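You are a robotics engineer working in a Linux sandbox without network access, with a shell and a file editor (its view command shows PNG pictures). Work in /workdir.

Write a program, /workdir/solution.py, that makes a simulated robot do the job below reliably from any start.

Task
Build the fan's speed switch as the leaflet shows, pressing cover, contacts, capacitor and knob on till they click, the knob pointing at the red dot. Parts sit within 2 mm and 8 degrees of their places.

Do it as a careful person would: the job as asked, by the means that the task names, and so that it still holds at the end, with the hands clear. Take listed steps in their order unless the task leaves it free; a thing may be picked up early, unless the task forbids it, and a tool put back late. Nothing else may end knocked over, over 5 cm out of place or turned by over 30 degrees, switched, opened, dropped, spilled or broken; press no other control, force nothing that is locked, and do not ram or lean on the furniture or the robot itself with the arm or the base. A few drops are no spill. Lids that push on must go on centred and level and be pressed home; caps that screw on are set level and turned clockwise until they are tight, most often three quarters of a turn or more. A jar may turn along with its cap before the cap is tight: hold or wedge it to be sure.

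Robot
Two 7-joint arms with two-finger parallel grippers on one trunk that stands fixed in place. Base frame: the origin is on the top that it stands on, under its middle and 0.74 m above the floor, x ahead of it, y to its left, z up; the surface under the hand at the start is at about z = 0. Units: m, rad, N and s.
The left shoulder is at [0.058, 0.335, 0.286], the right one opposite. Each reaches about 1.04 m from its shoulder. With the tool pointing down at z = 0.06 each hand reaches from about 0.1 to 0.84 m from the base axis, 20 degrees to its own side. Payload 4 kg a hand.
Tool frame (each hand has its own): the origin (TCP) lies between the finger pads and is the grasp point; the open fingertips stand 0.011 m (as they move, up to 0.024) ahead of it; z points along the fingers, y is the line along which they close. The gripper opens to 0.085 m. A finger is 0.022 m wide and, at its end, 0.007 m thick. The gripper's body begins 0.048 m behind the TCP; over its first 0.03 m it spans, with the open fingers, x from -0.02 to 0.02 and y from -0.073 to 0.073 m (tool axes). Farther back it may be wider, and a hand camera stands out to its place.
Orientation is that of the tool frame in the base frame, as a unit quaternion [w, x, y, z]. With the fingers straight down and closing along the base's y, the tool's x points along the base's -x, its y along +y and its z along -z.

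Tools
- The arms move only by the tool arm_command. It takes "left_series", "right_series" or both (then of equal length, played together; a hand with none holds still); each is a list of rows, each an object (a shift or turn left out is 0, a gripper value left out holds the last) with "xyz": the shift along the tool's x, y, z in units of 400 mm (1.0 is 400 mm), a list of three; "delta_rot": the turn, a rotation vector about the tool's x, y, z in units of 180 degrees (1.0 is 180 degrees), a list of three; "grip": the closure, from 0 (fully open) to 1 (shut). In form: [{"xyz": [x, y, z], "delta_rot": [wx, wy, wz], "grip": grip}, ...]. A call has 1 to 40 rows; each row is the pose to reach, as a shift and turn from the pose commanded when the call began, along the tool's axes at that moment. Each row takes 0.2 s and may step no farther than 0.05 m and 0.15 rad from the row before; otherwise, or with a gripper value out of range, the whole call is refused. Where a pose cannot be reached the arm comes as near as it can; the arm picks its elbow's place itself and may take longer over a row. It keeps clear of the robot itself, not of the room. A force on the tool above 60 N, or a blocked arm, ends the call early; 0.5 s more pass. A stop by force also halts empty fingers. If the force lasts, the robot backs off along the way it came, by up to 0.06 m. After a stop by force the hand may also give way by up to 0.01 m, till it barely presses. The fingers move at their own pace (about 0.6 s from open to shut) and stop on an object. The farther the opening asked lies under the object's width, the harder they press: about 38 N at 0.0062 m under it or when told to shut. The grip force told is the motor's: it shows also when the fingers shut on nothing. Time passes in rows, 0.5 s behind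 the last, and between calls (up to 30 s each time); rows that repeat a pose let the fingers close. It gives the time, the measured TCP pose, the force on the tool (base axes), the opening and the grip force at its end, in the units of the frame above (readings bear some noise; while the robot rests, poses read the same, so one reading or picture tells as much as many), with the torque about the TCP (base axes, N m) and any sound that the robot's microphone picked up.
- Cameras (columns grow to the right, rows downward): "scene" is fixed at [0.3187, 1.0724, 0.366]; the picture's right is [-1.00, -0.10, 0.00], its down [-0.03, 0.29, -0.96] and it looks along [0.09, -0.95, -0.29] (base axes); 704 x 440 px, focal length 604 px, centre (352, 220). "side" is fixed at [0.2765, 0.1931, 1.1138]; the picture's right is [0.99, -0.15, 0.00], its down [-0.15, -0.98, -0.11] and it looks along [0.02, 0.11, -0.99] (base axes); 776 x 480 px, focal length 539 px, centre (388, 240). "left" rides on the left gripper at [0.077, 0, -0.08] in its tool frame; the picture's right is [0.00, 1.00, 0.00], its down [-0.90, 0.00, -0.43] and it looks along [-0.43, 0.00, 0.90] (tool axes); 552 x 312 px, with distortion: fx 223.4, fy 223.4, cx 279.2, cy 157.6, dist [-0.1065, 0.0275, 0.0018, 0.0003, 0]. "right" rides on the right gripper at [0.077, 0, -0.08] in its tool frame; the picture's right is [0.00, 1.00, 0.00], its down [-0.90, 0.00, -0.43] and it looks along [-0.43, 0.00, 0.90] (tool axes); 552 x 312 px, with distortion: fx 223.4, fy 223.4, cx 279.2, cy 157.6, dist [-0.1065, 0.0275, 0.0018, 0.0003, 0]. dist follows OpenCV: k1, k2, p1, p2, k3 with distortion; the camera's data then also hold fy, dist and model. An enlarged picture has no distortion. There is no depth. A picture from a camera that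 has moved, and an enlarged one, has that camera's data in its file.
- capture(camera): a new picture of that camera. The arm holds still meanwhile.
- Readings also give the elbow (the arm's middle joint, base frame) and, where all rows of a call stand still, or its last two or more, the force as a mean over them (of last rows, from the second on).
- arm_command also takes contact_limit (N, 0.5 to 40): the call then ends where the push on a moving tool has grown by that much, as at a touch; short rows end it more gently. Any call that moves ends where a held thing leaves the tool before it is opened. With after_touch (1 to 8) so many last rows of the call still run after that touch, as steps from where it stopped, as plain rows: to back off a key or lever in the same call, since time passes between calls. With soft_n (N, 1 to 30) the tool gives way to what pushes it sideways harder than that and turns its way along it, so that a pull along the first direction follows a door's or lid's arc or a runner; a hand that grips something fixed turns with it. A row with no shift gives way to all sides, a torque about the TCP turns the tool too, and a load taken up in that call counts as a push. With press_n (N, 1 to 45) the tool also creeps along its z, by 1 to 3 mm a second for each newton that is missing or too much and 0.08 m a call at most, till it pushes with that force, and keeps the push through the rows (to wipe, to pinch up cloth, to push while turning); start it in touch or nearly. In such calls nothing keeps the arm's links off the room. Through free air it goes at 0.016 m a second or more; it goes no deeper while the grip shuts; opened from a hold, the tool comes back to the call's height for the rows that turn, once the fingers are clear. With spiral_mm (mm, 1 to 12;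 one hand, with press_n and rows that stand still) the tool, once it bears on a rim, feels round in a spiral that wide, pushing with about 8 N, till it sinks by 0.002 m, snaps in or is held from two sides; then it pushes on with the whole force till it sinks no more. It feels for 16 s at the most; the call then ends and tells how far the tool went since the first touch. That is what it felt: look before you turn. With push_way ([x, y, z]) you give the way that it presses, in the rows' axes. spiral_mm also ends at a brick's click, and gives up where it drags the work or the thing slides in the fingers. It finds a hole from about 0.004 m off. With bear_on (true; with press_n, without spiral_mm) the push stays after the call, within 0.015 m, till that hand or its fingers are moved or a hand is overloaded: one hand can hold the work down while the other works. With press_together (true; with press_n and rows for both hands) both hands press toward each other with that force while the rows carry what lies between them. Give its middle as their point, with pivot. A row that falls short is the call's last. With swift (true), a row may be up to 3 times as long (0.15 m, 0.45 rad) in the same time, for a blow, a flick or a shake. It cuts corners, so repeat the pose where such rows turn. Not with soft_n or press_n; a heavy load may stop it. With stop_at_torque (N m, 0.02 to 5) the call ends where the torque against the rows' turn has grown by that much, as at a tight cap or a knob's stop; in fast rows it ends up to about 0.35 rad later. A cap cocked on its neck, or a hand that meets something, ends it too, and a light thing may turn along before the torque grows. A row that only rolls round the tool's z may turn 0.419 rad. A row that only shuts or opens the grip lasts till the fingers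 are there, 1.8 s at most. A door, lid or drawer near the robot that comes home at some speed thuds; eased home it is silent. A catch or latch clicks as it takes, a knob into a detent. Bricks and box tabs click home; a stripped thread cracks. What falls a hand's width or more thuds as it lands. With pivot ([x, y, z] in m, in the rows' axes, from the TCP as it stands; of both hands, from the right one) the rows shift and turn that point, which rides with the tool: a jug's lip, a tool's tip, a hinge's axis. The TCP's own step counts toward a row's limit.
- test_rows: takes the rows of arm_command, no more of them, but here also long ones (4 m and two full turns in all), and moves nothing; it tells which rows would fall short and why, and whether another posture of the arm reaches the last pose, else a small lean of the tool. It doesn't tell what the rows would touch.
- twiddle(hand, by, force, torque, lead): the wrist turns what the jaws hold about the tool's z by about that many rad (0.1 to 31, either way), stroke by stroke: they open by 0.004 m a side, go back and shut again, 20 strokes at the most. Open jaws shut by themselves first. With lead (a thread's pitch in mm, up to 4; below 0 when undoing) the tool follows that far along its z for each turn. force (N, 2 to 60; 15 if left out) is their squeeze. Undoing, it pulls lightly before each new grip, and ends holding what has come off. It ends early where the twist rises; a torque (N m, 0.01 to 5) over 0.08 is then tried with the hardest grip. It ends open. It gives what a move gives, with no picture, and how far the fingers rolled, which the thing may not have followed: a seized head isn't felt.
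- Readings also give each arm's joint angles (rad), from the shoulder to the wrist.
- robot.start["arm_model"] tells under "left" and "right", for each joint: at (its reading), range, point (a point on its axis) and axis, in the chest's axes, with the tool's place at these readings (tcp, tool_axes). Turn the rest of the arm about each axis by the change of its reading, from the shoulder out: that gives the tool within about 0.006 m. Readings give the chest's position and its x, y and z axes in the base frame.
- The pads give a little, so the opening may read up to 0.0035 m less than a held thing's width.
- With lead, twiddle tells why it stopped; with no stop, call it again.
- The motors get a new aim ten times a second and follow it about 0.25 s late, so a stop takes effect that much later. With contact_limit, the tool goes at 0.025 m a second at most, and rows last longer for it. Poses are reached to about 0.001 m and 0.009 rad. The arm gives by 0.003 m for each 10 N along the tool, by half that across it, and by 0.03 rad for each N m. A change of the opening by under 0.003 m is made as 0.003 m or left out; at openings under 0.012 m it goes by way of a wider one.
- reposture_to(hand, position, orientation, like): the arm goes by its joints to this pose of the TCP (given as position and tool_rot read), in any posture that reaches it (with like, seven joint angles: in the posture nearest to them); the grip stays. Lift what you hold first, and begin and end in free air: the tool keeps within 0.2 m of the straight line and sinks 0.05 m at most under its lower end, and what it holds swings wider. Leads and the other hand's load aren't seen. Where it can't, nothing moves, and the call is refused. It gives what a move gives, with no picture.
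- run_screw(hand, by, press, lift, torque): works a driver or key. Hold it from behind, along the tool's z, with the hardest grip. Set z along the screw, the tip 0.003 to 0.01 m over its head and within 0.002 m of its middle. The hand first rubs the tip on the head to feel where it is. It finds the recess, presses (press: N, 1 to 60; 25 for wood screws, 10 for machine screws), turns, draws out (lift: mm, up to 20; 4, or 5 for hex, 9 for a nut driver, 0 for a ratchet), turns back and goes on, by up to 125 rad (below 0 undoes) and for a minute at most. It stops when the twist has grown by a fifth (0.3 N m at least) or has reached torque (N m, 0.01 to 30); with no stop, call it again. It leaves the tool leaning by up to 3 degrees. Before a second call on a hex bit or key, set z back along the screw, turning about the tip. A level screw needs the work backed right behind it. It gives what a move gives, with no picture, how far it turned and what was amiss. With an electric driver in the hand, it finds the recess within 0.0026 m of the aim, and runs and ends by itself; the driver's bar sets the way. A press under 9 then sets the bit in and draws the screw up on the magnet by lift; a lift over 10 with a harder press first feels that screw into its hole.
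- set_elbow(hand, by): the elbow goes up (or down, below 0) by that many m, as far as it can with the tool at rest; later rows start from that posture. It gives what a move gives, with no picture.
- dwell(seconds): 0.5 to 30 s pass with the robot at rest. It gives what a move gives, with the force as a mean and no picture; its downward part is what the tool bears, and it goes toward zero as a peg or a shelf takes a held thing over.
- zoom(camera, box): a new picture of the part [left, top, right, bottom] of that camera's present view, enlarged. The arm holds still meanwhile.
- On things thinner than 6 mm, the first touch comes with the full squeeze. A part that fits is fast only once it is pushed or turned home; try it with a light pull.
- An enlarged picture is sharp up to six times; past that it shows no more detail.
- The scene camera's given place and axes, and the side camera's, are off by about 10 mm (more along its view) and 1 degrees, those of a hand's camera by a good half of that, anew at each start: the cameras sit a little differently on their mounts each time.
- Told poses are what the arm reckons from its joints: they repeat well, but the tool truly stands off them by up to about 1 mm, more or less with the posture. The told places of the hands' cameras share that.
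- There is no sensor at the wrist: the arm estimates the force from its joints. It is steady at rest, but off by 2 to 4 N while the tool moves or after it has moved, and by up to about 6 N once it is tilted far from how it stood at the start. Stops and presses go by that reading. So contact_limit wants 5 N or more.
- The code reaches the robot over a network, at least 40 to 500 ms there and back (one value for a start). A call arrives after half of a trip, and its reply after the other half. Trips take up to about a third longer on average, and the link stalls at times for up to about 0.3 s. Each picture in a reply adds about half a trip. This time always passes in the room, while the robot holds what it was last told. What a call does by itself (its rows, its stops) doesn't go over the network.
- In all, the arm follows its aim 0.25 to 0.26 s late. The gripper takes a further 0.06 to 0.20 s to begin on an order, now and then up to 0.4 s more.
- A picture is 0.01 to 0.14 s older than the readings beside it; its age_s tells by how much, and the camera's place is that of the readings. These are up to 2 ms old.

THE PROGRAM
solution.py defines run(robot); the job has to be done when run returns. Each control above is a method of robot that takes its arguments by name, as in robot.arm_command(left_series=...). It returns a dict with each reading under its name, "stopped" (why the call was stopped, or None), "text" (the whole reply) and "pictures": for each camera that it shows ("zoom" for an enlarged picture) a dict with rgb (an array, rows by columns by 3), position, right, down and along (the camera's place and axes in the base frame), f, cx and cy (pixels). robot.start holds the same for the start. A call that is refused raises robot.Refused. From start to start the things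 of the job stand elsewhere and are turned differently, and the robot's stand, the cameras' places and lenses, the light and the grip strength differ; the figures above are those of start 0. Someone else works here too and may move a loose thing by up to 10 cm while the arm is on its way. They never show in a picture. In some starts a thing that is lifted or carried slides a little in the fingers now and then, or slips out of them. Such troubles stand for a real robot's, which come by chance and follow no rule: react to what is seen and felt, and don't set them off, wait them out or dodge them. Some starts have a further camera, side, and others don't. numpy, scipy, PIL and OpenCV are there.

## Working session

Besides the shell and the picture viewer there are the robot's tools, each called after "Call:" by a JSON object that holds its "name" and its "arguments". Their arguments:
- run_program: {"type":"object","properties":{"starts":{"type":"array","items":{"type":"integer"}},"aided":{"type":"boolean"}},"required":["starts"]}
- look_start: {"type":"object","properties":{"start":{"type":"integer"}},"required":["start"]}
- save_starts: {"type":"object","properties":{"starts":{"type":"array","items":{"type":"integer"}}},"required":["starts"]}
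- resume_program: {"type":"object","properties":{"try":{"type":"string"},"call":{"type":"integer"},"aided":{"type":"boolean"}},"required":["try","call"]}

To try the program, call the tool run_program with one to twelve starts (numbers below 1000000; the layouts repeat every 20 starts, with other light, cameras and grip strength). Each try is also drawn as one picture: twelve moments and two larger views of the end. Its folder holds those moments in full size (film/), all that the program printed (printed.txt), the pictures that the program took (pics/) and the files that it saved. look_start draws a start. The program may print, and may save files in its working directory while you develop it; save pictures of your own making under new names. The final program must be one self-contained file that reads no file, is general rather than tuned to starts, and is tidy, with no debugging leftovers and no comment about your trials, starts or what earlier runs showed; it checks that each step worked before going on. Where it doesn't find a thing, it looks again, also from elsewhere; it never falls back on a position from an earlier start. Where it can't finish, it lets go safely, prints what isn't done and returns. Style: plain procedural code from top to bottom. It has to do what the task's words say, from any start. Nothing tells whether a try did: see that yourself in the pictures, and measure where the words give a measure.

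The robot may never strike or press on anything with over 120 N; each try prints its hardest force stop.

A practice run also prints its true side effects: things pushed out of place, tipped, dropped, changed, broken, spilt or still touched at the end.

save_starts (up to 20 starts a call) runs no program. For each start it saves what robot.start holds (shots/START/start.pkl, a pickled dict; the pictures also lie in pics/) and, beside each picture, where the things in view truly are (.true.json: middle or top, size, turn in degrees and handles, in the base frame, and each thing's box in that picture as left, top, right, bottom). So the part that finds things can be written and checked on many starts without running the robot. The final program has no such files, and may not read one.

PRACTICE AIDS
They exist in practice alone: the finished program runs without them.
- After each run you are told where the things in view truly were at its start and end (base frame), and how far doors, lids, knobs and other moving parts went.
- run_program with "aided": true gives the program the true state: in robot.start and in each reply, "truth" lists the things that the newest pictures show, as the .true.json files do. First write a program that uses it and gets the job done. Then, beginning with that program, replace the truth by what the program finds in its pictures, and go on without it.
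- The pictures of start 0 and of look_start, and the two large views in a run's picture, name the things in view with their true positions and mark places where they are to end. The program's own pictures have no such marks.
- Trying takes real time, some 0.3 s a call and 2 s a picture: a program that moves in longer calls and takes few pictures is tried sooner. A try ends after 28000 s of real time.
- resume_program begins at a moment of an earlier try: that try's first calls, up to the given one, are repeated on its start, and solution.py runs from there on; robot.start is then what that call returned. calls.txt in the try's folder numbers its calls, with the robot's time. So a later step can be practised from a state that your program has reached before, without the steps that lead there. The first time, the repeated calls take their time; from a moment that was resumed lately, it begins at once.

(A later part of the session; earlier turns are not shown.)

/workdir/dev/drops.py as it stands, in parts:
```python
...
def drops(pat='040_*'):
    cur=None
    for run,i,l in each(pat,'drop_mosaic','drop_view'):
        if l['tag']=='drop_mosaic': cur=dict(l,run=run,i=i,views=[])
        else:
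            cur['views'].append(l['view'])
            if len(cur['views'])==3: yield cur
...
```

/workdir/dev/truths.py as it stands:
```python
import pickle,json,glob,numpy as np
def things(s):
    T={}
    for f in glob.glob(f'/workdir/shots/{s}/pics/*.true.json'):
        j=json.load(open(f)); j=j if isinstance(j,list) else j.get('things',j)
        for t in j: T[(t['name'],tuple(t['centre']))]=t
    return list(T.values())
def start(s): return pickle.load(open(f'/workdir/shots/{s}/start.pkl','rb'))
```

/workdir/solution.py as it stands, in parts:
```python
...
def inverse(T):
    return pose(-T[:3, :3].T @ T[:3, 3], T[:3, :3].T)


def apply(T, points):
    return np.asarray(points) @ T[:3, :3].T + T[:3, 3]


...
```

```bash
cd /workdir && cat src/p*.py > solution.py && python -c "import ast;ast.parse(open('solution.py').read())" && wc -l solution.py && cat dev/b.sh dev/debug.py dev/x_drop.py dev/drops.py && ls runs | tail -5
```

```text
1745 solution.py
#!/bin/bash
cd /workdir; cat src/p*.py $@ dev/debug.py > solution.py; python -c "import ast;ast.parse(open('solution.py').read())"


# ======== development logging
import pickle, time as _time, traceback
LOG=[]
def log(*a):
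    with open('trace.txt','a') as f: print(*a,file=f)
np.set_printoptions(suppress=True,linewidth=220,precision=3)
def mm(v): return np.round(np.asarray(v)*1e3,1)
def keep(view,shape=None,T=None,q=0,others=(),tag='',**k):
    v={a:b for a,b in view.items() if a not in('tones','rgb','fingers')}; v['jpg']=cv2.imencode('.webp',view['rgb'],[cv2.IMWRITE_WEBP_QUALITY,96])[1]; v['opening']=opening(now['hand']) if now.get('hand') else 0
    name=lambda s:next((n for n,K in KINDS.items() if K['shape'] is s),'FITTINGS' if s is FITTINGS else 'FOOT' if s is FOOT else None)
    LOG.append(dict(view=v,shape=(name(shape) or 'FOOT') if shape is not None else None,T=T,q=q,others=[(name(s),P) for s,P in others if name(s)],tag=tag,truth=now.get('truth'),**k)); return len(LOG)-1
def caller(n=2):
    import sys
    return sys._getframe(n).f_code.co_name
_send=send
def send(hand,poses,gap=None,touching=False,**o):
    s=_send(hand,poses,gap,touching,**o); r=now['reading']; o.pop('push_way',0)
    log('    send',hand[0],caller(3),len(poses),'' if gap is None else 'gap %.4f'%gap,o or '','to',mm(poses[-1][:3,3]),'err',mm(tool_pose(hand)[:3,3]-poses[-1][:3,3]),'F',r[hand+'_ft_force'],'op',r[hand+'_opening'],'el',np.round(r[hand+'_elbow'],3),'%.2f'%elbow_aside(hand),'q7',r[hand+'_joint angles'][6],[l[:170] for l in r['text'].split('\n') if not l.startswith(('left','right','chest','time'))] or '','t',r['time'])
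    return s
_locate=locate
def locate(view,shape,guesses,shifts,step,spread,others=(),**k):
    t=_time.time(); T,q=_locate(view,shape,guesses,shifts,step,spread,others,**k)
    if caller() not in QUIET:
        i=keep(view,shape,T,q,others,caller(),guess=guesses[0]); log('  locate#%d'%i,caller(),LOG[i]['shape'],'q %.2f'%q,'d',mm(difference(guesses[0],T)),'%.1fs'%(_time.time()-t))
    return T,q
QUIET=('parts_in','fit_patch')
_mosaic=mosaic
def mosaic(hand,centre,half):
    v=_mosaic(hand,centre,half); log('  mosaic#%d'%keep(v,tag='mosaic',foot=now['foot'],bench=now['bench'],placed=list(now['placed'])),mm(centre)); return v
_solve=solve_mount
_lsq=least_squares
def least_squares(*a,**k):
    f=_lsq(*a,**k); log('  rms %.2f'%np.sqrt(np.mean(f.fun[6:]**2)),mm(f.x)); return f
def solve_mount(hand,s):
    r=_solve(hand,s); log('  mount',hand,len(s),r,'foot',mm(now['foot'][:3,3]),round(np.degrees(yaw_of(now['foot'])),2)); return r
_hold_in=hold_in
def hold_in(view,kind,hold,gap):
    T,q=_hold_in(view,kind,hold,gap); log('  locate#%d hold_in q %.2f'%(keep(view,KINDS[kind]['shape'],T,q,(),'sight_held',guess=view['tool']@hold),q)); return T,q
_reach=reachable
def reachable(hand,*g):
    r=_reach(hand,*g)
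    if not r: log('  unreachable',hand,caller(),[(np.round(T[:3,3]*1e3).astype(int).tolist(),round(np.degrees(heading_of(T))),np.round(lean_of(T),2).tolist()) for T in g],now.get('why','')[28:125])
    return r
_parts_in=parts_in
def parts_in(view):
    t=_time.time(); r=_parts_in(view); log('  parts',[(p['kind'],mm(p['pose'][:3,3]).tolist(),round(np.degrees(yaw_of(p['pose']))),round(float(p['score']),2)) for p in r],'%.1fs'%(_time.time()-t))
    log('  odd truth',[(t['name'],t['centre'],t['foot_top_z'],t['yaw'],t['tilt']) for t in now.get('truth') or [] if t['tilt']>3 and 'leaf' not in t['name']]); return r
_choose=choose
def choose(*a):
    t=_time.time(); o=_choose(*a); log('  choose',caller(),o['hand'],'cost %.1f gap %.0f'%(o['cost'],o.get('gap',0)*1e3),'lean',np.round(lean_of(o['poses'][0]),2),'rolls',np.round([wrist_roll(o['hand'],T) for T in o['poses']],2),'%.1fs'%(_time.time()-t)); return o
_do=do_step
def do_step(step):
    log('=====',len(now['placed']),step['kind'],'t',now['reading']['time'],'call',CALLS[0])
    pickle.dump({k:({a:b for a,b in v.items() if a!='pictures'} if k=='reading' else v) for k,v in now.items() if k!='robot'},open('state%d.pkl'%len(now['placed']),'wb'))
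    return _do(step)
CALLS=[0]
RESUME=None
_begin,_set_out=begin,set_out
def begin(robot):
    if not RESUME: return _begin(robot)
    now.clear(); now.update(pickle.load(open(RESUME,'rb')),robot=robot)
    if 'calibrated' not in now:
        now['calibrated']=set(now['mount'])
        for h in HANDS: now['mount'].setdefault(h,pose((0.077, 0, -0.0802), turn((0, -0.4448, 0)) @ turn((0, 0, np.pi / 2))))
def set_out(robot):
    if not RESUME: _set_out(robot)
_ft=find_trays
def find_trays(h):
    a=yaw_of(now['bench']); _ft(h); log('  trays',np.round(now['trays'],3)[:,:2].tolist(),'bench %.0f -> %.0f'%(np.degrees(a),np.degrees(yaw_of(now['bench']))))
_dot=find_red_dot
def find_red_dot(s):
    a=_dot(s); log('  dot %.1f'%np.degrees(a)); return a
_out=is_guided
def is_guided(hand,step):
    h=_out(hand,step); log('  out',mm(difference(now['foot']@seat_of(step),tool_pose(hand)@now['held']['hold'])),h,now['snapped']); return h
def true_of(kind,near):
    c=[t for t in now.get('truth') or [] if kind.split()[0] in t['name']]
    return min(c,key=lambda t:np.linalg.norm(t['centre']-near)) if c else None
_held=sight_held
def sight_held(hand):
    H=now['held']['hold']; kind=now['held']['kind']
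    try: _held(hand)
    finally:
        c=apply(tool_pose(hand)@H,(0,0,KINDS[kind]['size'][2]/2*MM)); t=true_of(kind,c)
        log('  hold',mm(now['held']['hold'][:3,3]-H[:3,3]),mm(turn_of(now['held']['hold']@inverse(H))),*(('TRUE',mm(tool_pose(hand)[:3,:3].T@(t['centre']-c)),t['tilt']) if t else ()))
_sits=sits_right
def sits_right(hand,step,h):
    r=_sits(hand,step,h); S=now['foot']@seat_of(step); t=true_of(step['kind'],S[:3,3]); log('  sits',r,*(('TRUE',mm(S[:3,:3].T@(t['centre']-S[:3,3])),t['foot_top_z'],t['tilt']) if t else ())); return r
_pt=pointer_turn
def pointer_turn(view,T):
    a=_pt(view,T)
    if caller(3)!='parts_in': log('  pointer',caller(2),caller(3),'%.1f deg'%np.degrees(a))
    return a
class Spy:
    def __init__(s,r): s.r=r; s.start=r.start; s.Refused=r.Refused
    def __getattr__(s,n):
        f=getattr(s.r,n)
        def g(**k):
            CALLS[0]+=1
            try: x=f(**k)
            except s.r.Refused as e: log('  REFUSED',n,e); raise
            if n=='test_rows': now['why']=x['text'][:170]
            if n in('reposture_to','set_elbow'): log('  ',n,k.get('by',''),x[k['hand']+'_joint angles'],x[k['hand']+'_elbow'],x['stopped'],x['time'])
            if 'truth' in x and n in('zoom','capture'): now['truth']=x['truth']
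            if n in('zoom','capture','test_rows') and 'heard' in x['text']: log('  HEARD in',n,[l for l in x['text'].split('\n') if 'heard' in l])
            return x
        return g
_Trouble=Trouble
class Trouble(_Trouble):
    def __init__(s,*a): super().__init__(*a); log('!!! TROUBLE',caller(),*a)
_run=run
def run(robot):
    t=_time.time()
    try: _run(Spy(robot))
    except Exception: log(traceback.format_exc()); raise
    finally:
        pickle.dump(LOG,open('log.pkl','wb')); log('real %.0f s'%(_time.time()-t))

# experiment: drop each part on its way, look at it from three sides
def drop_on_way(hand,step,rng):
    poses=route(hand,now['aim'][hand],tool_for(step,step['entry']+12))
    k=rng.integers(2,len(poses)+1)
    if k>12:
        send(hand,poses[:k-8]); poses=poses[k-8:]; k=8
    poses=(poses+[poses[-1]]*3)[:k+3]
    rows=rows_to(hand,poses); rows[k-1]['grip']=float(np.clip(1-(opening(hand)+0.008)/FULL_OPENING,0,1))
    r=ask('arm_command',**{hand+'_series':rows}); take_reading(hand,r)
    return poses[k-1][:3,3]
def run(robot):
    begin(robot); set_out(robot)
    rng=np.random.default_rng(int(abs(now['foot'][0,3])*1e7))
    for step in [STEPS[i] for i in (1,2,5,10,11,13,14,6,7,0,3,8,12,4,9)]:
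        kind=step['kind']
        try:
            part=find_part(kind)
            if part is None: continue
            pick_up(part,step,[]); hand=now['hand']
            before=now.get('truth')
            at=drop_on_way(hand,step,rng); now['held']=None
            ask('dwell',seconds=1.5)
            go_over(hand,at,gap=FULL_OPENING)
            wide_view(hand)
            c=[t for t in now['truth'] if kind.split()[0] in t['name']]
            if not c: log('DROP',kind,'unseen'); continue
            t=min(c,key=lambda t:np.linalg.norm(np.array(t['centre'])[:2]-at[:2])+ .05*(t['tilt']<1))
            log('DROP',kind,'at',mm(at),'->',mm(t['centre']),'tilt',t['tilt'],'yaw',t['yaw'],'on foot',mm(apply(inverse(now['foot']),t['centre'])))
            keep(mosaic(hand,at,0.15),tag='drop_mosaic',kind=kind,true=t,foot=now['foot'],bench=now['bench'],at=at,loose=[dict(p) for p in now['loose']])
            heads=[]; c=np.array(t['centre'])
            for i in range(3):
                go_over(hand,c,0.11,FULL_OPENING,elsewhere(*heads)); heads.append(heading_of(now['aim'][hand]))
                keep(look_at(hand,[c+rng.normal(0,.003,3)],(max(KINDS[kind]['size'])/2+20)*MM),tag='drop_view',kind=kind,true=t,foot=now['foot'],tone=now['tone'][hand])
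        except Trouble as e: log('trouble',e); now['held']=None; lift_clear(now['hand'])
exec(open('/workdir/dev/lib.py').read())
def drops(pat='040_*'):
    cur=None
    for run,i,l in each(pat,'drop_mosaic','drop_view'):
        if l['tag']=='drop_mosaic': cur=dict(l,run=run,i=i,views=[])
        else:
            cur['views'].append(l['view'])
            if len(cur['views'])==3: yield cur
def setup(d):
    now.update(foot=d['foot'],bench=d['bench'],placed=[],dot=-np.pi/2,loose=d['loose'])
039_start498
040_start500
040_start501
040_start503
040_start518
```

Call:
{"name": "run_program", "arguments": {"starts": [520,521,522,523,524,525,526,529,534,537,538,539]}}

```text
start 520: the program ran to its end; ended at 608 s after 355 calls; force stops 0; side effects: none; picture: runs/041_start520/film.png
truly, at the start (base frame, m): weighted fan foot middle [0.346, 0.22, 0.025], turned -131.0 degrees; key spring middle [0.536, 0.464, 0.011], turned -118.0 degrees; red switch key middle [0.549, 0.357, 0.017], turned -118.0 degrees; key spring middle [0.515, 0.426, 0.011], turned -118.0 degrees; white switch key middle [0.59, 0.435, 0.017], turned -118.0 degrees; key spring middle [0.494, 0.387, 0.011], turned -118.0 degrees; yellow switch key middle [0.528, 0.319, 0.017], turned -118.0 degrees; key spring middle [0.473, 0.348, 0.011], turned -118.0 degrees; blue switch key middle [0.57, 0.396, 0.017], turned -118.0 degrees; latch bar middle [0.622, 0.343, 0.012], turned -118.0 degrees; contact block middle [0.211, 0.115, 0.016], turned -135.0 degrees; contact block middle [0.172, 0.076, 0.016], turned -135.0 degrees; contact block middle [0.132, 0.036, 0.016], turned -135.0 degrees; switch cover middle [0.265, -0.018, 0.014], turned -135.0 degrees; capacitor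 middle [0.243, 0.067, 0.019], turned -135.0 degrees; timer knob middle [0.18, 0.005, 0.013], turned -135.0 degrees
truly, at the end (base frame, m): weighted fan foot middle [0.346, 0.22, 0.025], turned -131.0 degrees; key spring middle [0.287, 0.219, 0.031], turned -101.0 degrees; red switch key middle [0.338, 0.279, 0.05], turned -131.0 degrees; key spring middle [0.338, 0.279, 0.031], turned -72.0 degrees; white switch key middle [0.321, 0.259, 0.05], turned -131.0 degrees; key spring middle [0.305, 0.24, 0.031], turned -66.0 degrees; yellow switch key middle [0.304, 0.239, 0.05], turned -131.0 degrees; key spring middle [0.321, 0.259, 0.031], turned -70.0 degrees; blue switch key middle [0.287, 0.219, 0.05], turned -131.0 degrees; latch bar middle [0.331, 0.233, 0.032], turned -131.0 degrees; contact block middle [0.364, 0.222, 0.036], turned -131.0 degrees; contact block middle [0.33, 0.183, 0.036], turned -131.0 degrees; contact block middle [0.347, 0.203, 0.036], turned -131.0 degrees; switch cover middle [0.319, 0.244, 0.034], turned -131.0 degrees; capacitor middle [0.42, 0.23, 0.038], turned -131.0 degrees; timer knob middle [0.348, 0.142, 0.034], turned -130.0 degrees
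The speed switch is built.

start 521: the program ran to its end; ended at 610 s after 392 calls; force stops 0; side effects: none; picture: runs/041_start521/film.png
truly, at the start (base frame, m): weighted fan foot middle [0.232, -0.088, 0.025], turned -101.0 degrees; key spring middle [0.155, 0.219, 0.011], turned -88.0 degrees; red switch key middle [0.219, 0.133, 0.017], turned -88.0 degrees; key spring middle [0.156, 0.175, 0.011], turned -88.0 degrees; white switch key middle [0.217, 0.221, 0.017], turned -88.0 degrees; key spring middle [0.157, 0.131, 0.011], turned -88.0 degrees; yellow switch key middle [0.221, 0.089, 0.017], turned -88.0 degrees; key spring middle [0.159, 0.087, 0.011], turned -88.0 degrees; blue switch key middle [0.218, 0.177, 0.017], turned -88.0 degrees; latch bar middle [0.291, 0.158, 0.012], turned -88.0 degrees; contact block middle [0.168, -0.269, 0.016], turned -90.0 degrees; contact block middle [0.168, -0.325, 0.016], turned -90.0 degrees; contact block middle [0.168, -0.381, 0.016], turned -90.0 degrees; switch cover middle [0.3, -0.325, 0.014], turned -90.0 degrees; capacitor middle [0.224, -0.281, 0.019], turned -90.0 degrees; timer knob middle [0.224, -0.369, 0.013], turned -90.0 degrees
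truly, at the end (base frame, m): weighted fan foot middle [0.232, -0.088, 0.025], turned -101.0 degrees; key spring middle [0.182, -0.118, 0.031], turned -42.0 degrees; red switch key middle [0.196, -0.042, 0.05], turned -101.0 degrees; key spring middle [0.187, -0.092, 0.031], turned -65.0 degrees; white switch key middle [0.192, -0.067, 0.05], turned -101.0 degrees; key spring middle [0.196, -0.042, 0.031], turned -101.0 degrees; yellow switch key middle [0.187, -0.093, 0.05], turned -100.0 degrees; key spring middle [0.192, -0.067, 0.031], turned -99.0 degrees; blue switch key middle [0.182, -0.119, 0.05], turned -101.0 degrees; latch bar middle [0.213, -0.085, 0.032], turned -101.0 degrees; contact block middle [0.237, -0.129, 0.036], turned -101.0 degrees; contact block middle [0.242, -0.103, 0.036], turned -100.0 degrees; contact block middle [0.247, -0.078, 0.036], turned -101.0 degrees; switch cover middle [0.197, -0.082, 0.034], turned -101.0 degrees; capacitor middle [0.292, -0.043, 0.039], turned -101.0 degrees; timer knob middle [0.273, -0.155, 0.034], turned -99.0 degrees
Trying again: the yellow key is not where it was.
The speed switch is built.

start 522: the program ran to its end; ended at 528 s after 342 calls; force stops 0; side effects: none; picture: runs/041_start522/film.png
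truly, at the start (base frame, m): weighted fan foot middle [0.382, 0.209, 0.025], turned -143.0 degrees; key spring middle [0.573, 0.455, 0.011], turned -136.0 degrees; red switch key middle [0.554, 0.349, 0.017], turned -136.0 degrees; key spring middle [0.542, 0.425, 0.011], turned -136.0 degrees; white switch key middle [0.617, 0.411, 0.017], turned -136.0 degrees; key spring middle [0.51, 0.394, 0.011], turned -136.0 degrees; yellow switch key middle [0.522, 0.319, 0.017], turned -136.0 degrees; key spring middle [0.479, 0.363, 0.011], turned -136.0 degrees; blue switch key middle [0.585, 0.38, 0.017], turned -136.0 degrees; latch bar middle [0.62, 0.313, 0.012], turned -136.0 degrees; contact block middle [0.217, 0.114, 0.016], turned -137.0 degrees; contact block middle [0.177, 0.076, 0.016], turned -137.0 degrees; contact block middle [0.136, 0.037, 0.016], turned -137.0 degrees; switch cover middle [0.267, -0.02, 0.014], turned -137.0 degrees; capacitor middle [0.247, 0.065, 0.019], turned -137.0 degrees; timer knob middle [0.183, 0.005, 0.013], turned -137.0 degrees
truly, at the end (base frame, m): weighted fan foot middle [0.382, 0.209, 0.025], turned -143.0 degrees; key spring middle [0.325, 0.22, 0.031], turned -98.0 degrees; red switch key middle [0.387, 0.267, 0.05], turned -143.0 degrees; key spring middle [0.388, 0.268, 0.031], turned -98.0 degrees; white switch key middle [0.366, 0.252, 0.05], turned -143.0 degrees; key spring middle [0.345, 0.236, 0.031], turned -98.0 degrees; yellow switch key middle [0.346, 0.236, 0.05], turned -143.0 degrees; key spring middle [0.367, 0.252, 0.031], turned -100.0 degrees; blue switch key middle [0.325, 0.22, 0.05], turned -143.0 degrees; latch bar middle [0.371, 0.225, 0.032], turned -143.0 degrees; contact block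 middle [0.358, 0.176, 0.036], turned -144.0 degrees; contact block middle [0.4, 0.207, 0.036], turned -144.0 degrees; contact block middle [0.379, 0.191, 0.036], turned -143.0 degrees; switch cover middle [0.361, 0.238, 0.034], turned -143.0 degrees; capacitor middle [0.457, 0.203, 0.039], turned -143.0 degrees; timer knob middle [0.367, 0.132, 0.034], turned -143.0 degrees
The speed switch is built.

start 523: the program ran to its end; ended at 674 s after 357 calls; force stops 0; side effects: none; picture: runs/041_start523/film.png
truly, at the start (base frame, m): weighted fan foot middle [0.357, 0.211, 0.025], turned -137.0 degrees; key spring middle [0.585, 0.448, 0.011], turned -138.0 degrees; red switch key middle [0.562, 0.343, 0.017], turned -138.0 degrees; key spring middle [0.553, 0.418, 0.011], turned -138.0 degrees; white switch key middle [0.627, 0.402, 0.017], turned -138.0 degrees; key spring middle [0.52, 0.389, 0.011], turned -138.0 degrees; yellow switch key middle [0.529, 0.313, 0.017], turned -138.0 degrees; key spring middle [0.488, 0.359, 0.011], turned -138.0 degrees; blue switch key middle [0.594, 0.373, 0.017], turned -138.0 degrees; latch bar middle [0.627, 0.304, 0.012], turned -138.0 degrees; contact block middle [0.225, 0.1, 0.016], turned -136.0 degrees; contact block middle [0.185, 0.061, 0.016], turned -136.0 degrees; contact block middle [0.145, 0.022, 0.016], turned -136.0 degrees; switch cover middle [0.278, -0.033, 0.014], turned -136.0 degrees; capacitor middle [0.256, 0.052, 0.019], turned -136.0 degrees; timer knob middle [0.193, -0.01, 0.013], turned -136.0 degrees
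truly, at the end (base frame, m): weighted fan foot middle [0.357, 0.211, 0.025], turned -137.0 degrees; key spring middle [0.299, 0.216, 0.031], turned -97.0 degrees; red switch key middle [0.355, 0.269, 0.05], turned -137.0 degrees; key spring middle [0.318, 0.234, 0.031], turned -96.0 degrees; white switch key middle [0.336, 0.251, 0.05], turned -137.0 degrees; key spring middle [0.356, 0.27, 0.031], turned -98.0 degrees; yellow switch key middle [0.317, 0.233, 0.05], turned -136.0 degrees; key spring middle [0.337, 0.252, 0.031], turned -94.0 degrees; blue switch key middle [0.299, 0.216, 0.05], turned -136.0 degrees; latch bar middle [0.344, 0.225, 0.032], turned -136.0 degrees; contact block middle [0.337, 0.175, 0.036], turned -137.0 degrees; contact block middle [0.375, 0.211, 0.036], turned -137.0 degrees; contact block middle [0.356, 0.193, 0.036], turned -135.0 degrees; switch cover middle [0.332, 0.237, 0.034], turned -137.0 degrees; capacitor middle [0.432, 0.213, 0.038], turned -136.0 degrees; timer knob middle [0.351, 0.133, 0.034], turned -136.0 degrees
The speed switch is built.

start 524: the program ran to its end; ended at 624 s after 373 calls; force stops 0; side effects: none; picture: runs/041_start524/film.png
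truly, at the start (base frame, m): weighted fan foot middle [0.214, -0.085, 0.025], turned -84.0 degrees; key spring middle [0.153, 0.223, 0.011], turned -86.0 degrees; red switch key middle [0.221, 0.139, 0.017], turned -86.0 degrees; key spring middle [0.156, 0.179, 0.011], turned -86.0 degrees; white switch key middle [0.215, 0.227, 0.017], turned -86.0 degrees; key spring middle [0.159, 0.135, 0.011], turned -86.0 degrees; yellow switch key middle [0.224, 0.096, 0.017], turned -86.0 degrees; key spring middle [0.162, 0.091, 0.011], turned -86.0 degrees; blue switch key middle [0.218, 0.183, 0.017], turned -86.0 degrees; latch bar middle [0.291, 0.166, 0.012], turned -86.0 degrees; contact block middle [0.173, -0.262, 0.016], turned -91.0 degrees; contact block middle [0.172, -0.318, 0.016], turned -91.0 degrees; contact block middle [0.172, -0.374, 0.016], turned -91.0 degrees; switch cover middle [0.304, -0.32, 0.014], turned -91.0 degrees; capacitor middle [0.229, -0.275, 0.019], turned -91.0 degrees; timer knob middle [0.228, -0.363, 0.013], turned -91.0 degrees
truly, at the end (base frame, m): weighted fan foot middle [0.214, -0.085, 0.025], turned -84.0 degrees; red switch key middle [0.167, -0.05, 0.05], turned -84.0 degrees; white switch key middle [0.169, -0.076, 0.05], turned -84.0 degrees; yellow switch key middle [0.172, -0.102, 0.05], turned -84.0 degrees; blue switch key middle [0.175, -0.128, 0.05], turned -84.0 degrees; latch bar middle [0.195, -0.087, 0.032], turned -84.0 degrees; contact block middle [0.228, -0.096, 0.036], turned -85.0 degrees; contact block middle [0.23, -0.122, 0.036], turned -84.0 degrees; contact block middle [0.225, -0.071, 0.036], turned -83.0 degrees; switch cover middle [0.179, -0.088, 0.034], turned -85.0 degrees; capacitor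 middle [0.258, -0.024, 0.039], turned -85.0 degrees; timer knob middle [0.272, -0.137, 0.034], turned -86.0 degrees; contact tray middle [0.244, -0.319, 0.006], turned -91.0 degrees; switch leaflet middle [0.515, -0.079, 0.133], turned -90.0 degrees; key tray middle [0.229, 0.162, 0.006], turned -86.0 degrees
The speed switch is built.

start 525: the program ran to its end; ended at 530 s after 361 calls; force stops 0; side effects: none; picture: runs/041_start525/film.png
truly, at the start (base frame, m): weighted fan foot middle [0.393, 0.215, 0.025], turned -133.0 degrees; key spring middle [0.558, 0.462, 0.011], turned -135.0 degrees; red switch key middle [0.54, 0.356, 0.017], turned -135.0 degrees; key spring middle [0.527, 0.431, 0.011], turned -135.0 degrees; white switch key middle [0.602, 0.418, 0.017], turned -135.0 degrees; key spring middle [0.496, 0.4, 0.011], turned -135.0 degrees; yellow switch key middle [0.508, 0.325, 0.017], turned -135.0 degrees; key spring middle [0.465, 0.368, 0.011], turned -135.0 degrees; blue switch key middle [0.571, 0.387, 0.017], turned -135.0 degrees; latch bar middle [0.606, 0.32, 0.012], turned -135.0 degrees; contact block middle [0.229, 0.109, 0.016], turned -135.0 degrees; contact block middle [0.19, 0.07, 0.016], turned -135.0 degrees; contact block middle [0.151, 0.03, 0.016], turned -135.0 degrees; switch cover middle [0.284, -0.023, 0.014], turned -135.0 degrees; capacitor middle [0.261, 0.062, 0.019], turned -135.0 degrees; timer knob middle [0.199, -0.001, 0.013], turned -135.0 degrees
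truly, at the end (base frame, m): weighted fan foot middle [0.393, 0.215, 0.025], turned -133.0 degrees; key spring middle [0.334, 0.216, 0.031], turned -90.0 degrees; red switch key middle [0.387, 0.273, 0.05], turned -133.0 degrees; key spring middle [0.352, 0.236, 0.031], turned -91.0 degrees; white switch key middle [0.369, 0.254, 0.05], turned -134.0 degrees; key spring middle [0.37, 0.254, 0.031], turned -88.0 degrees; yellow switch key middle [0.352, 0.235, 0.05], turned -133.0 degrees; key spring middle [0.387, 0.274, 0.031], turned -86.0 degrees; blue switch key middle [0.334, 0.217, 0.05], turned -133.0 degrees; latch bar middle [0.379, 0.229, 0.032], turned -133.0 degrees; contact block middle [0.375, 0.178, 0.036], turned -132.0 degrees; contact block middle [0.393, 0.197, 0.036], turned -133.0 degrees; contact block middle [0.41, 0.216, 0.036], turned -133.0 degrees; switch cover middle [0.367, 0.239, 0.034], turned -133.0 degrees; capacitor middle [0.468, 0.221, 0.039], turned -133.0 degrees; timer knob middle [0.391, 0.137, 0.034], turned -133.0 degrees
Trying again: the cover is not where it was.
The speed switch is built.

start 526: the program ran to its end; ended at 553 s after 355 calls; force stops 0; side effects: none; picture: runs/041_start526/film.png
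truly, at the start (base frame, m): weighted fan foot middle [0.401, 0.2, 0.025], turned -140.0 degrees; key spring middle [0.551, 0.469, 0.011], turned -132.0 degrees; red switch key middle [0.538, 0.363, 0.017], turned -132.0 degrees; key spring middle [0.521, 0.437, 0.011], turned -132.0 degrees; white switch key middle [0.597, 0.428, 0.017], turned -132.0 degrees; key spring middle [0.492, 0.404, 0.011], turned -132.0 degrees; yellow switch key middle [0.508, 0.33, 0.017], turned -132.0 degrees; key spring middle [0.462, 0.372, 0.011], turned -132.0 degrees; blue switch key middle [0.567, 0.395, 0.017], turned -132.0 degrees; latch bar middle [0.606, 0.33, 0.012], turned -132.0 degrees; contact block middle [0.205, 0.147, 0.016], turned -133.0 degrees; contact block middle [0.167, 0.106, 0.016], turned -133.0 degrees; contact block middle [0.128, 0.065, 0.016], turned -133.0 degrees; switch cover middle [0.263, 0.016, 0.014], turned -133.0 degrees; capacitor middle [0.238, 0.1, 0.019], turned -133.0 degrees; timer knob middle [0.178, 0.035, 0.013], turned -133.0 degrees
truly, at the end (base frame, m): weighted fan foot middle [0.401, 0.2, 0.025], turned -140.0 degrees; key spring middle [0.343, 0.209, 0.031], turned -152.0 degrees; red switch key middle [0.403, 0.259, 0.05], turned -140.0 degrees; key spring middle [0.363, 0.226, 0.031], turned -96.0 degrees; white switch key middle [0.383, 0.242, 0.05], turned -139.0 degrees; key spring middle [0.383, 0.243, 0.031], turned -97.0 degrees; yellow switch key middle [0.363, 0.225, 0.05], turned -140.0 degrees; key spring middle [0.403, 0.259, 0.031], turned -93.0 degrees; blue switch key middle [0.343, 0.208, 0.05], turned -140.0 degrees; latch bar middle [0.389, 0.215, 0.032], turned -140.0 degrees; contact block middle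 [0.379, 0.166, 0.036], turned -139.0 degrees; contact block middle [0.399, 0.183, 0.036], turned -140.0 degrees; contact block middle [0.419, 0.2, 0.036], turned -140.0 degrees; switch cover middle [0.378, 0.228, 0.034], turned -140.0 degrees; capacitor middle [0.476, 0.198, 0.038], turned -140.0 degrees; timer knob middle [0.391, 0.123, 0.034], turned -139.0 degrees
The speed switch is built.

start 529: the program ran to its end; ended at 546 s after 359 calls; force stops 0; side effects: none; picture: runs/041_start529/film.png
truly, at the start (base frame, m): weighted fan foot middle [0.374, 0.223, 0.025], turned -126.0 degrees; key spring middle [0.567, 0.462, 0.011], turned -135.0 degrees; red switch key middle [0.548, 0.356, 0.017], turned -135.0 degrees; key spring middle [0.535, 0.431, 0.011], turned -135.0 degrees; white switch key middle [0.61, 0.417, 0.017], turned -135.0 degrees; key spring middle [0.504, 0.4, 0.011], turned -135.0 degrees; yellow switch key middle [0.516, 0.325, 0.017], turned -135.0 degrees; key spring middle [0.473, 0.369, 0.011], turned -135.0 degrees; blue switch key middle [0.579, 0.386, 0.017], turned -135.0 degrees; latch bar middle [0.614, 0.32, 0.012], turned -135.0 degrees; contact block middle [0.213, 0.125, 0.016], turned -139.0 degrees; contact block middle [0.171, 0.088, 0.016], turned -139.0 degrees; contact block middle [0.129, 0.052, 0.016], turned -139.0 degrees; switch cover middle [0.258, -0.011, 0.014], turned -139.0 degrees; capacitor middle [0.241, 0.075, 0.019], turned -139.0 degrees; timer knob middle [0.175, 0.017, 0.013], turned -139.0 degrees
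truly, at the end (base frame, m): weighted fan foot middle [0.374, 0.223, 0.025], turned -126.0 degrees; key spring middle [0.316, 0.216, 0.031], turned -81.0 degrees; red switch key middle [0.361, 0.28, 0.05], turned -126.0 degrees; key spring middle [0.346, 0.259, 0.031], turned -82.0 degrees; white switch key middle [0.346, 0.259, 0.05], turned -126.0 degrees; key spring middle [0.331, 0.238, 0.031], turned -85.0 degrees; yellow switch key middle [0.331, 0.238, 0.05], turned -126.0 degrees; key spring middle [0.361, 0.28, 0.031], turned -88.0 degrees; blue switch key middle [0.316, 0.217, 0.05], turned -126.0 degrees; latch bar middle [0.358, 0.234, 0.032], turned -126.0 degrees; contact block middle [0.376, 0.205, 0.036], turned -126.0 degrees; contact block middle [0.361, 0.184, 0.036], turned -126.0 degrees; contact block middle [0.391, 0.226, 0.036], turned -126.0 degrees; switch cover middle [0.345, 0.244, 0.034], turned -126.0 degrees; capacitor middle [0.447, 0.239, 0.039], turned -126.0 degrees; timer knob middle [0.382, 0.145, 0.034], turned -126.0 degrees
The speed switch is built.

start 534: the program ran to its end; ended at 613 s after 380 calls; force stops 0; side effects: none; picture: runs/041_start534/film.png
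truly, at the start (base frame, m): weighted fan foot middle [0.187, 0.129, 0.025], turned -89.0 degrees; key spring middle [0.192, 0.43, 0.011], turned -92.0 degrees; red switch key middle [0.251, 0.34, 0.017], turned -92.0 degrees; key spring middle [0.19, 0.386, 0.011], turned -92.0 degrees; white switch key middle [0.253, 0.428, 0.017], turned -92.0 degrees; key spring middle [0.189, 0.342, 0.011], turned -92.0 degrees; yellow switch key middle [0.25, 0.296, 0.017], turned -92.0 degrees; key spring middle [0.188, 0.298, 0.011], turned -92.0 degrees; blue switch key middle [0.252, 0.384, 0.017], turned -92.0 degrees; latch bar middle [0.324, 0.36, 0.012], turned -92.0 degrees; contact block middle [0.161, -0.069, 0.016], turned -94.0 degrees; contact block middle [0.157, -0.125, 0.016], turned -94.0 degrees; contact block middle [0.153, -0.181, 0.016], turned -94.0 degrees; switch cover middle [0.289, -0.134, 0.014], turned -94.0 degrees; capacitor middle [0.216, -0.085, 0.019], turned -94.0 degrees; timer knob middle [0.21, -0.173, 0.013], turned -94.0 degrees
truly, at the end (base frame, m): weighted fan foot middle [0.187, 0.129, 0.025], turned -89.0 degrees; key spring middle [0.144, 0.089, 0.031], turned -88.0 degrees; red switch key middle [0.142, 0.167, 0.05], turned -88.0 degrees; key spring middle [0.143, 0.115, 0.031], turned -90.0 degrees; white switch key middle [0.143, 0.141, 0.05], turned -88.0 degrees; key spring middle [0.143, 0.14, 0.031], turned -91.0 degrees; yellow switch key middle [0.144, 0.115, 0.05], turned -88.0 degrees; key spring middle [0.142, 0.166, 0.031], turned -30.0 degrees; blue switch key middle [0.144, 0.089, 0.05], turned -89.0 degrees; latch bar middle [0.168, 0.128, 0.032], turned -89.0 degrees; contact block middle [0.2, 0.09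, 0.036], turned -88.0 degrees; contact block middle [0.199, 0.142, 0.036], turned -90.0 degrees; contact block middle [0.2, 0.116, 0.036], turned -89.0 degrees; switch cover middle [0.151, 0.128, 0.034], turned -89.0 degrees; capacitor middle [0.236, 0.186, 0.039], turned -89.0 degrees; timer knob middle [0.241, 0.072, 0.034], turned -90.0 degrees
The speed switch is built.

start 537: the program ran to its end; ended at 563 s after 395 calls; force stops 0; side effects: none; picture: runs/041_start537/film.png
truly, at the start (base frame, m): weighted fan foot middle [0.232, -0.101, 0.025], turned -87.0 degrees; key spring middle [0.156, 0.215, 0.011], turned -88.0 degrees; red switch key middle [0.221, 0.129, 0.017], turned -88.0 degrees; key spring middle [0.157, 0.171, 0.011], turned -88.0 degrees; white switch key middle [0.218, 0.217, 0.017], turned -88.0 degrees; key spring middle [0.159, 0.127, 0.011], turned -88.0 degrees; yellow switch key middle [0.222, 0.085, 0.017], turned -88.0 degrees; key spring middle [0.161, 0.083, 0.011], turned -88.0 degrees; blue switch key middle [0.219, 0.173, 0.017], turned -88.0 degrees; latch bar middle [0.292, 0.154, 0.012], turned -88.0 degrees; contact block middle [0.168, -0.269, 0.016], turned -90.0 degrees; contact block middle [0.168, -0.325, 0.016], turned -90.0 degrees; contact block middle [0.168, -0.381, 0.016], turned -90.0 degrees; switch cover middle [0.3, -0.325, 0.014], turned -90.0 degrees; capacitor middle [0.224, -0.281, 0.019], turned -90.0 degrees; timer knob middle [0.224, -0.369, 0.013], turned -90.0 degrees
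truly, at the end (base frame, m): weighted fan foot middle [0.232, -0.101, 0.025], turned -87.0 degrees; key spring middle [0.189, -0.116, 0.031], turned -57.0 degrees; red switch key middle [0.186, -0.064, 0.05], turned -87.0 degrees; white switch key middle [0.188, -0.09, 0.05], turned -87.0 degrees; yellow switch key middle [0.189, -0.116, 0.05], turned -87.0 degrees; blue switch key middle [0.191, -0.142, 0.05], turned -87.0 degrees; latch bar middle [0.213, -0.102, 0.032], turned -87.0 degrees; contact block middle [0.246, -0.139, 0.036], turned -86.0 degrees; contact block middle [0.245, -0.113, 0.036], turned -86.0 degrees; contact block middle [0.244, -0.087, 0.036], turned -87.0 degrees; switch cover middle [0.196, -0.103, 0.034], turned -87.0 degrees; capacitor middle [0.279, -0.042, 0.039], turned -87.0 degrees; timer knob middle [0.287, -0.156, 0.034], turned -86.0 degrees; contact tray middle [0.24, -0.325, 0.006], turned -90.0 degrees; switch leaflet middle [0.505, -0.081, 0.133], turned -88.0 degrees; key tray middle [0.23, 0.151, 0.006], turned -88.0 degrees
Trying again: the yellow key is not where it was.
The speed switch is built.

start 538: the program ran to its end; ended at 586 s after 378 calls; force stops 0; side effects: none; picture: runs/041_start538/film.png
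truly, at the start (base frame, m): weighted fan foot middle [0.368, -0.184, 0.025], turned -56.0 degrees; key spring middle [0.127, 0.005, 0.011], turned -44.0 degrees; red switch key middle [0.234, -0.011, 0.017], turned -44.0 degrees; key spring middle [0.159, -0.025, 0.011], turned -44.0 degrees; white switch key middle [0.17, 0.05, 0.017], turned -44.0 degrees; key spring middle [0.191, -0.056, 0.011], turned -44.0 degrees; yellow switch key middle [0.266, -0.041, 0.017], turned -44.0 degrees; key spring middle [0.223, -0.086, 0.011], turned -44.0 degrees; blue switch key middle [0.202, 0.019, 0.017], turned -44.0 degrees; latch bar middle [0.267, 0.056, 0.012], turned -44.0 degrees; contact block middle [0.447, -0.357, 0.016], turned -46.0 degrees; contact block middle [0.486, -0.397, 0.016], turned -46.0 degrees; contact block middle [0.525, -0.437, 0.016], turned -46.0 degrees; switch cover middle [0.581, -0.305, 0.014], turned -46.0 degrees; capacitor middle [0.496, -0.326, 0.019], turned -46.0 degrees; timer knob middle [0.557, -0.389, 0.013], turned -46.0 degrees
truly, at the end (base frame, m): weighted fan foot middle [0.368, -0.184, 0.025], turned -56.0 degrees; red switch key middle [0.309, -0.177, 0.05], turned -55.0 degrees; white switch key middle [0.324, -0.198, 0.05], turned -55.0 degrees; yellow switch key middle [0.339, -0.22, 0.05], turned -56.0 degrees; blue switch key middle [0.354, -0.241, 0.05], turned -56.0 degrees; latch bar middle [0.352, -0.195, 0.032], turned -56.0 degrees; contact block middle [0.4, -0.209, 0.036], turned -56.0 degrees; contact block middle [0.37, -0.167, 0.036], turned -55.0 degrees; contact block middle [0.385, -0.188, 0.036], turned -55.0 degrees; switch cover middle [0.338, -0.204, 0.034], turned -56.0 degrees; capacitor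 middle [0.377, -0.11, 0.039], turned -55.0 degrees; timer knob middle [0.444, -0.203, 0.034], turned -54.0 degrees; switch leaflet middle [0.58, 0.014, 0.133], turned -44.0 degrees; contact tray middle [0.538, -0.347, 0.006], turned -46.0 degrees; key tray middle [0.225, 0.012, 0.006], turned -44.0 degrees
Trying again: the spring is not where it was.
The speed switch is built.

start 539: the program ran to its end; ended at 631 s after 386 calls; force stops 0; side effects: none; picture: runs/041_start539/film.png
truly, at the start (base frame, m): weighted fan foot middle [0.188, 0.124, 0.025], turned -99.0 degrees; red switch key middle [0.247, 0.341, 0.017], turned -90.0 degrees; key spring middle [0.185, 0.385, 0.011], turned -90.0 degrees; white switch key middle [0.247, 0.429, 0.017], turned -90.0 degrees; yellow switch key middle [0.247, 0.297, 0.017], turned -90.0 degrees; key spring middle [0.185, 0.297, 0.011], turned -90.0 degrees; blue switch key middle [0.247, 0.385, 0.017], turned -90.0 degrees; latch bar middle [0.319, 0.363, 0.012], turned -90.0 degrees; contact block middle [0.167, -0.068, 0.016], turned -88.0 degrees; contact block middle [0.169, -0.124, 0.016], turned -88.0 degrees; contact block middle [0.171, -0.18, 0.016], turned -88.0 degrees; switch cover middle [0.301, -0.119, 0.014], turned -88.0 degrees; capacitor middle [0.223, -0.078, 0.019], turned -88.0 degrees; timer knob middle [0.226, -0.166, 0.013], turned -88.0 degrees; switch leaflet middle [0.526, 0.094, 0.133], turned -86.0 degrees; key tray middle [0.257, 0.363, 0.006], turned -90.0 degrees
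truly, at the end (base frame, m): weighted fan foot middle [0.188, 0.124, 0.025], turned -99.0 degrees; key spring middle [0.138, 0.092, 0.031], turned -98.0 degrees; red switch key middle [0.151, 0.169, 0.05], turned -99.0 degrees; key spring middle [0.147, 0.143, 0.031], turned -100.0 degrees; white switch key middle [0.146, 0.143, 0.05], turned -99.0 degrees; key spring middle [0.15, 0.169, 0.031], turned -72.0 degrees; yellow switch key middle [0.142, 0.118, 0.05], turned -99.0 degrees; key spring middle [0.142, 0.119, 0.031], turned -83.0 degrees; blue switch key middle [0.138, 0.092, 0.05], turned -99.0 degrees; latch bar middle [0.168, 0.127, 0.032], turned -99.0 degrees; contact block middle [0.197, 0.109, 0.036], turned -100.0 degrees; contact block middle [0.201, 0.135, 0.036], turned -99.0 degrees; contact block middle [0.193, 0.083, 0.036], turned -99.0 degrees; switch cover middle [0.152, 0.129, 0.034], turned -99.0 degrees; capacitor middle [0.246, 0.171, 0.038], turned -99.0 degrees; timer knob middle [0.23, 0.058, 0.034], turned -99.0 degrees
Trying again: the yellow key is not where it was.
The speed switch is built.
```

```bash
cd /workdir && cp -r src dev/src_041 && cp solution.py dev/solution_041.py && cat dev/lib.py dev/t_d1.py dev/sub.py && cat > dev/t_d2.py <<'E'
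exec(open('/workdir/dev/drops.py').read())
for n,d in enumerate(drops()):
    t=d['true']
    if t['tilt']>3: print(n,d['run'],d['kind'],'tilt',t['tilt'],'z',t['centre'][2],'on foot',(apply(inverse(d['foot']),t['centre'])*1e3).round(),'fall',round(np.linalg.norm(np.array(t['centre'])[:2]-d['at'][:2])*1e3))
print(t)
E
OMP_NUM_THREADS=1 python dev/t_d2.py
```

```text
import glob,pickle,sys,time
sys.path.insert(0,'/workdir/dev')
for _f in sorted(glob.glob('/workdir/src/p*.py')): exec(compile(open(_f).read(),_f,'exec'))
from truths import things,start
np.set_printoptions(precision=3,suppress=True,linewidth=200)
def draw(view,shape,T,others=(),k=1,img=None,col=(0,255,255),count=600):
    if img is None: img=cv2.resize(view['rgb'][...,::-1],None,fx=k,fy=k,interpolation=cv2.INTER_CUBIC)
    pts=edge_points(view,shape,T,others,count)
    for u in project(view,apply(T,pts['at']))[0]:
        cv2.circle(img,tuple(np.round(((u+.5)*k-.5)*16).astype(int)),9,col,-1,cv2.LINE_AA,4)
    return img
def tile(ims,cols,name='/workdir/dev/m.png'):
    h=max(i.shape[0] for i in ims); w=max(i.shape[1] for i in ims)
    ims=[np.pad(i,((0,h-i.shape[0]),(0,w-i.shape[1]),(0,0))) for i in ims]
    while len(ims)%cols: ims.append(np.zeros_like(ims[0]))
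    cv2.imwrite(name,np.vstack([np.hstack(ims[i:i+cols]) for i in range(0,len(ims),cols)]))
def label(im,t):
    im=np.ascontiguousarray(im); cv2.putText(im,str(t),(3,12),0,0.45,(255,0,255),1); return im
def retone(v):
    v['tones']=cv2.GaussianBlur(v['rgb'].astype(np.float32),(0,0),0.7); return v
def load(run):
    L=pickle.load(open(sorted(glob.glob(f'/workdir/runs/{run}/log.pkl') or glob.glob(f'/workdir/runs/{run}*/log.pkl'))[0],'rb'))
    sh=lambda n:FITTINGS if n=='FITTINGS' else FOOT if n=='FOOT' else KINDS[n]['shape']
    for l in L:
        v=l['view']; v['rgb']=cv2.imdecode(v['jpg'],1); retone(v); v['fingers']=(finger_shape(v['opening'],.4),v['tool'])
        l['name']=l['shape']; l['shape']=sh(l['shape']) if l['shape'] else None; l['others']=[v['fingers']]+[(sh(n),P) for n,P in l['others']]
    return L
NAMES={'blue switch key':'blue key','red switch key':'red key','white switch key':'white key','yellow switch key':'yellow key','capacitor':'capacitor','contact block':'contact','key spring':'spring','latch bar':'latch bar','switch cover':'cover','timer knob':'knob'}
def true_parts(s):
    out=[]
    for k in (s%20,s%20+100,s%20+220,s%20+340):
        for t in things(k):
            if t['name'] in NAMES and not any(np.linalg.norm(T[:2,3]-t['centre'][:2])<.01 for _,T in out): out.append((NAMES[t['name']],upright(*t['centre'][:2],TRAY_FLOOR,np.radians(t['yaw']))))
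    return out
def mosaics(pat='01[46]_*'):
    import os
    for d in sorted(glob.glob('/workdir/runs/'+pat)):
        run=os.path.basename(d)
        for i,l in enumerate(load(run)):
            if l['tag']=='mosaic': yield run,i,l
def each(pat,*tags):
    import os
    sh=lambda n:FITTINGS if n=='FITTINGS' else FOOT if n=='FOOT' else KINDS[n]['shape']
    for d in sorted(sum([glob.glob('/workdir/runs/'+p+'/log.pkl') for p in pat.split()],[])):
        run=d.split('/')[-2]
        for i,l in enumerate(pickle.load(open(d,'rb'))):
            if l['tag'] not in tags: continue
            l=dict(l); v=l['view']=dict(l['view']); v['rgb']=cv2.imdecode(v['jpg'],1); retone(v); v['fingers']=(finger_shape(v['opening'],.4),v['tool'])
            l['name']=l['shape']; l['shape']=sh(l['shape']) if l['shape'] else None; l['others']=[v['fingers']]+[(sh(n),P) for n,P in l['others']]
            yield run,i,l
def tru(l):
    k=l['name']; c=apply(l['T'],(0,0,KINDS[k]['size'][2]/2*MM))
    ts=[t for t in l['truth'] or [] if NAMES.get(t['name'])==k]
    return min(ts,key=lambda t:np.linalg.norm(t['centre']-c)) if ts else None
exec(open('/workdir/dev/drops.py').read())
ims=[]; _w=wanted
for d in drops():
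    setup(d); t=d['true']; wanted=lambda k:_w(k)*(k==d['kind'])
    P=[p for p in parts_in(d['view']) if np.linalg.norm(p['pose'][:2,3]-t['centre'][:2])<0.03]
    print(d['run'][-3:],d['i'],d['kind'],'tilt',t['tilt'],'z',t['foot_top_z'],[(round(float(p['score']),2),np.round(1e3*np.linalg.norm(p['pose'][:2,3]-t['centre'][:2]),1).item(),round(p['pose'][2,3]*1e3)) for p in P])
    if t['tilt']>3: ims.append(label(cv2.resize(d['views'][0]['rgb'][...,::-1],None,fx=.6,fy=.6,interpolation=cv2.INTER_AREA),'%s:%d %s %d'%(d['run'][-3:],d['i'],d['kind'],t['tilt'])))
tile(ims,5)
def sub(f,a,b):
    f='/workdir/src/'+f if not f.startswith('/') else f
    s=open(f).read(); assert s.count(a)==1,(f,a,s.count(a)); open(f,'w').write(s.replace(a,b))
def between(f,a,b,new):
    f='/workdir/src/'+f if not f.startswith('/') else f
    s=open(f).read(); i=s.index(a); j=s.index(b,i) if b else len(s); open(f,'w').write(s[:i]+new+s[j:])
1 040_start500 red key tilt 97 z 0.033 on foot [-94.  32.  33.] fall 43
3 040_start500 contact tilt 90 z 0.007 on foot [106. -56.   7.] fall 46
4 040_start500 capacitor tilt 90 z 0.014 on foot [179. -51.  14.] fall 72
7 040_start500 yellow key tilt 96 z 0.017 on foot [-199.   96.   17.] fall 25
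8 040_start500 latch bar tilt 106 z 0.007 on foot [-279.  141.    7.] fall 14
10 040_start500 blue key tilt 19 z 0.039 on foot [-59. -16.  39.] fall 3
11 040_start500 contact tilt 90 z 0.007 on foot [106. -56.   7.] fall 52
13 040_start500 cover tilt 19 z 0.033 on foot [101.  -1.  33.] fall 19
19 040_start501 capacitor tilt 90 z 0.014 on foot [179.  29.  14.] fall 51
21 040_start501 white key tilt 180 z 0.013 on foot [-104.  -98.   13.] fall 43
22 040_start501 yellow key tilt 96 z 0.009 on foot [-118.  -38.    9.] fall 11
26 040_start501 contact tilt 180 z 0.016 on foot [167. -42.  16.] fall 22
31 040_start503 red key tilt 96 z 0.013 on foot [-217.   70.   13.] fall 36
33 040_start503 contact tilt 90 z 0.03 on foot [-66.  10.  30.] fall 79
34 040_start503 capacitor tilt 180 z 0.019 on foot [154.  92.  19.] fall 47
38 040_start503 spring tilt 180 z 0.031 on foot [-58. -39.  31.] fall 37
42 040_start503 cover tilt 170 z 0.024 on foot [150. -12.  24.] fall 78
52 040_start518 spring tilt 90 z 0.03 on foot [-20. -57.  30.] fall 9
53 040_start518 blue key tilt 49 z 0.04 on foot [-65. -40.  40.] fall 38
55 040_start518 spring tilt 90 z 0.03 on foot [-20. -57.  30.] fall 61
56 040_start518 cover tilt 9 z 0.04 on foot [ 73. -20.  40.] fall 25
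{'name': 'switch cover', 'centre': [0.394, -0.255, 0.04], 'size': [0.12, 0.057, 0.02], 'yaw': -75.0, 'tilt': 9, 'foot_top_z': [0.023, 0.056]}
```

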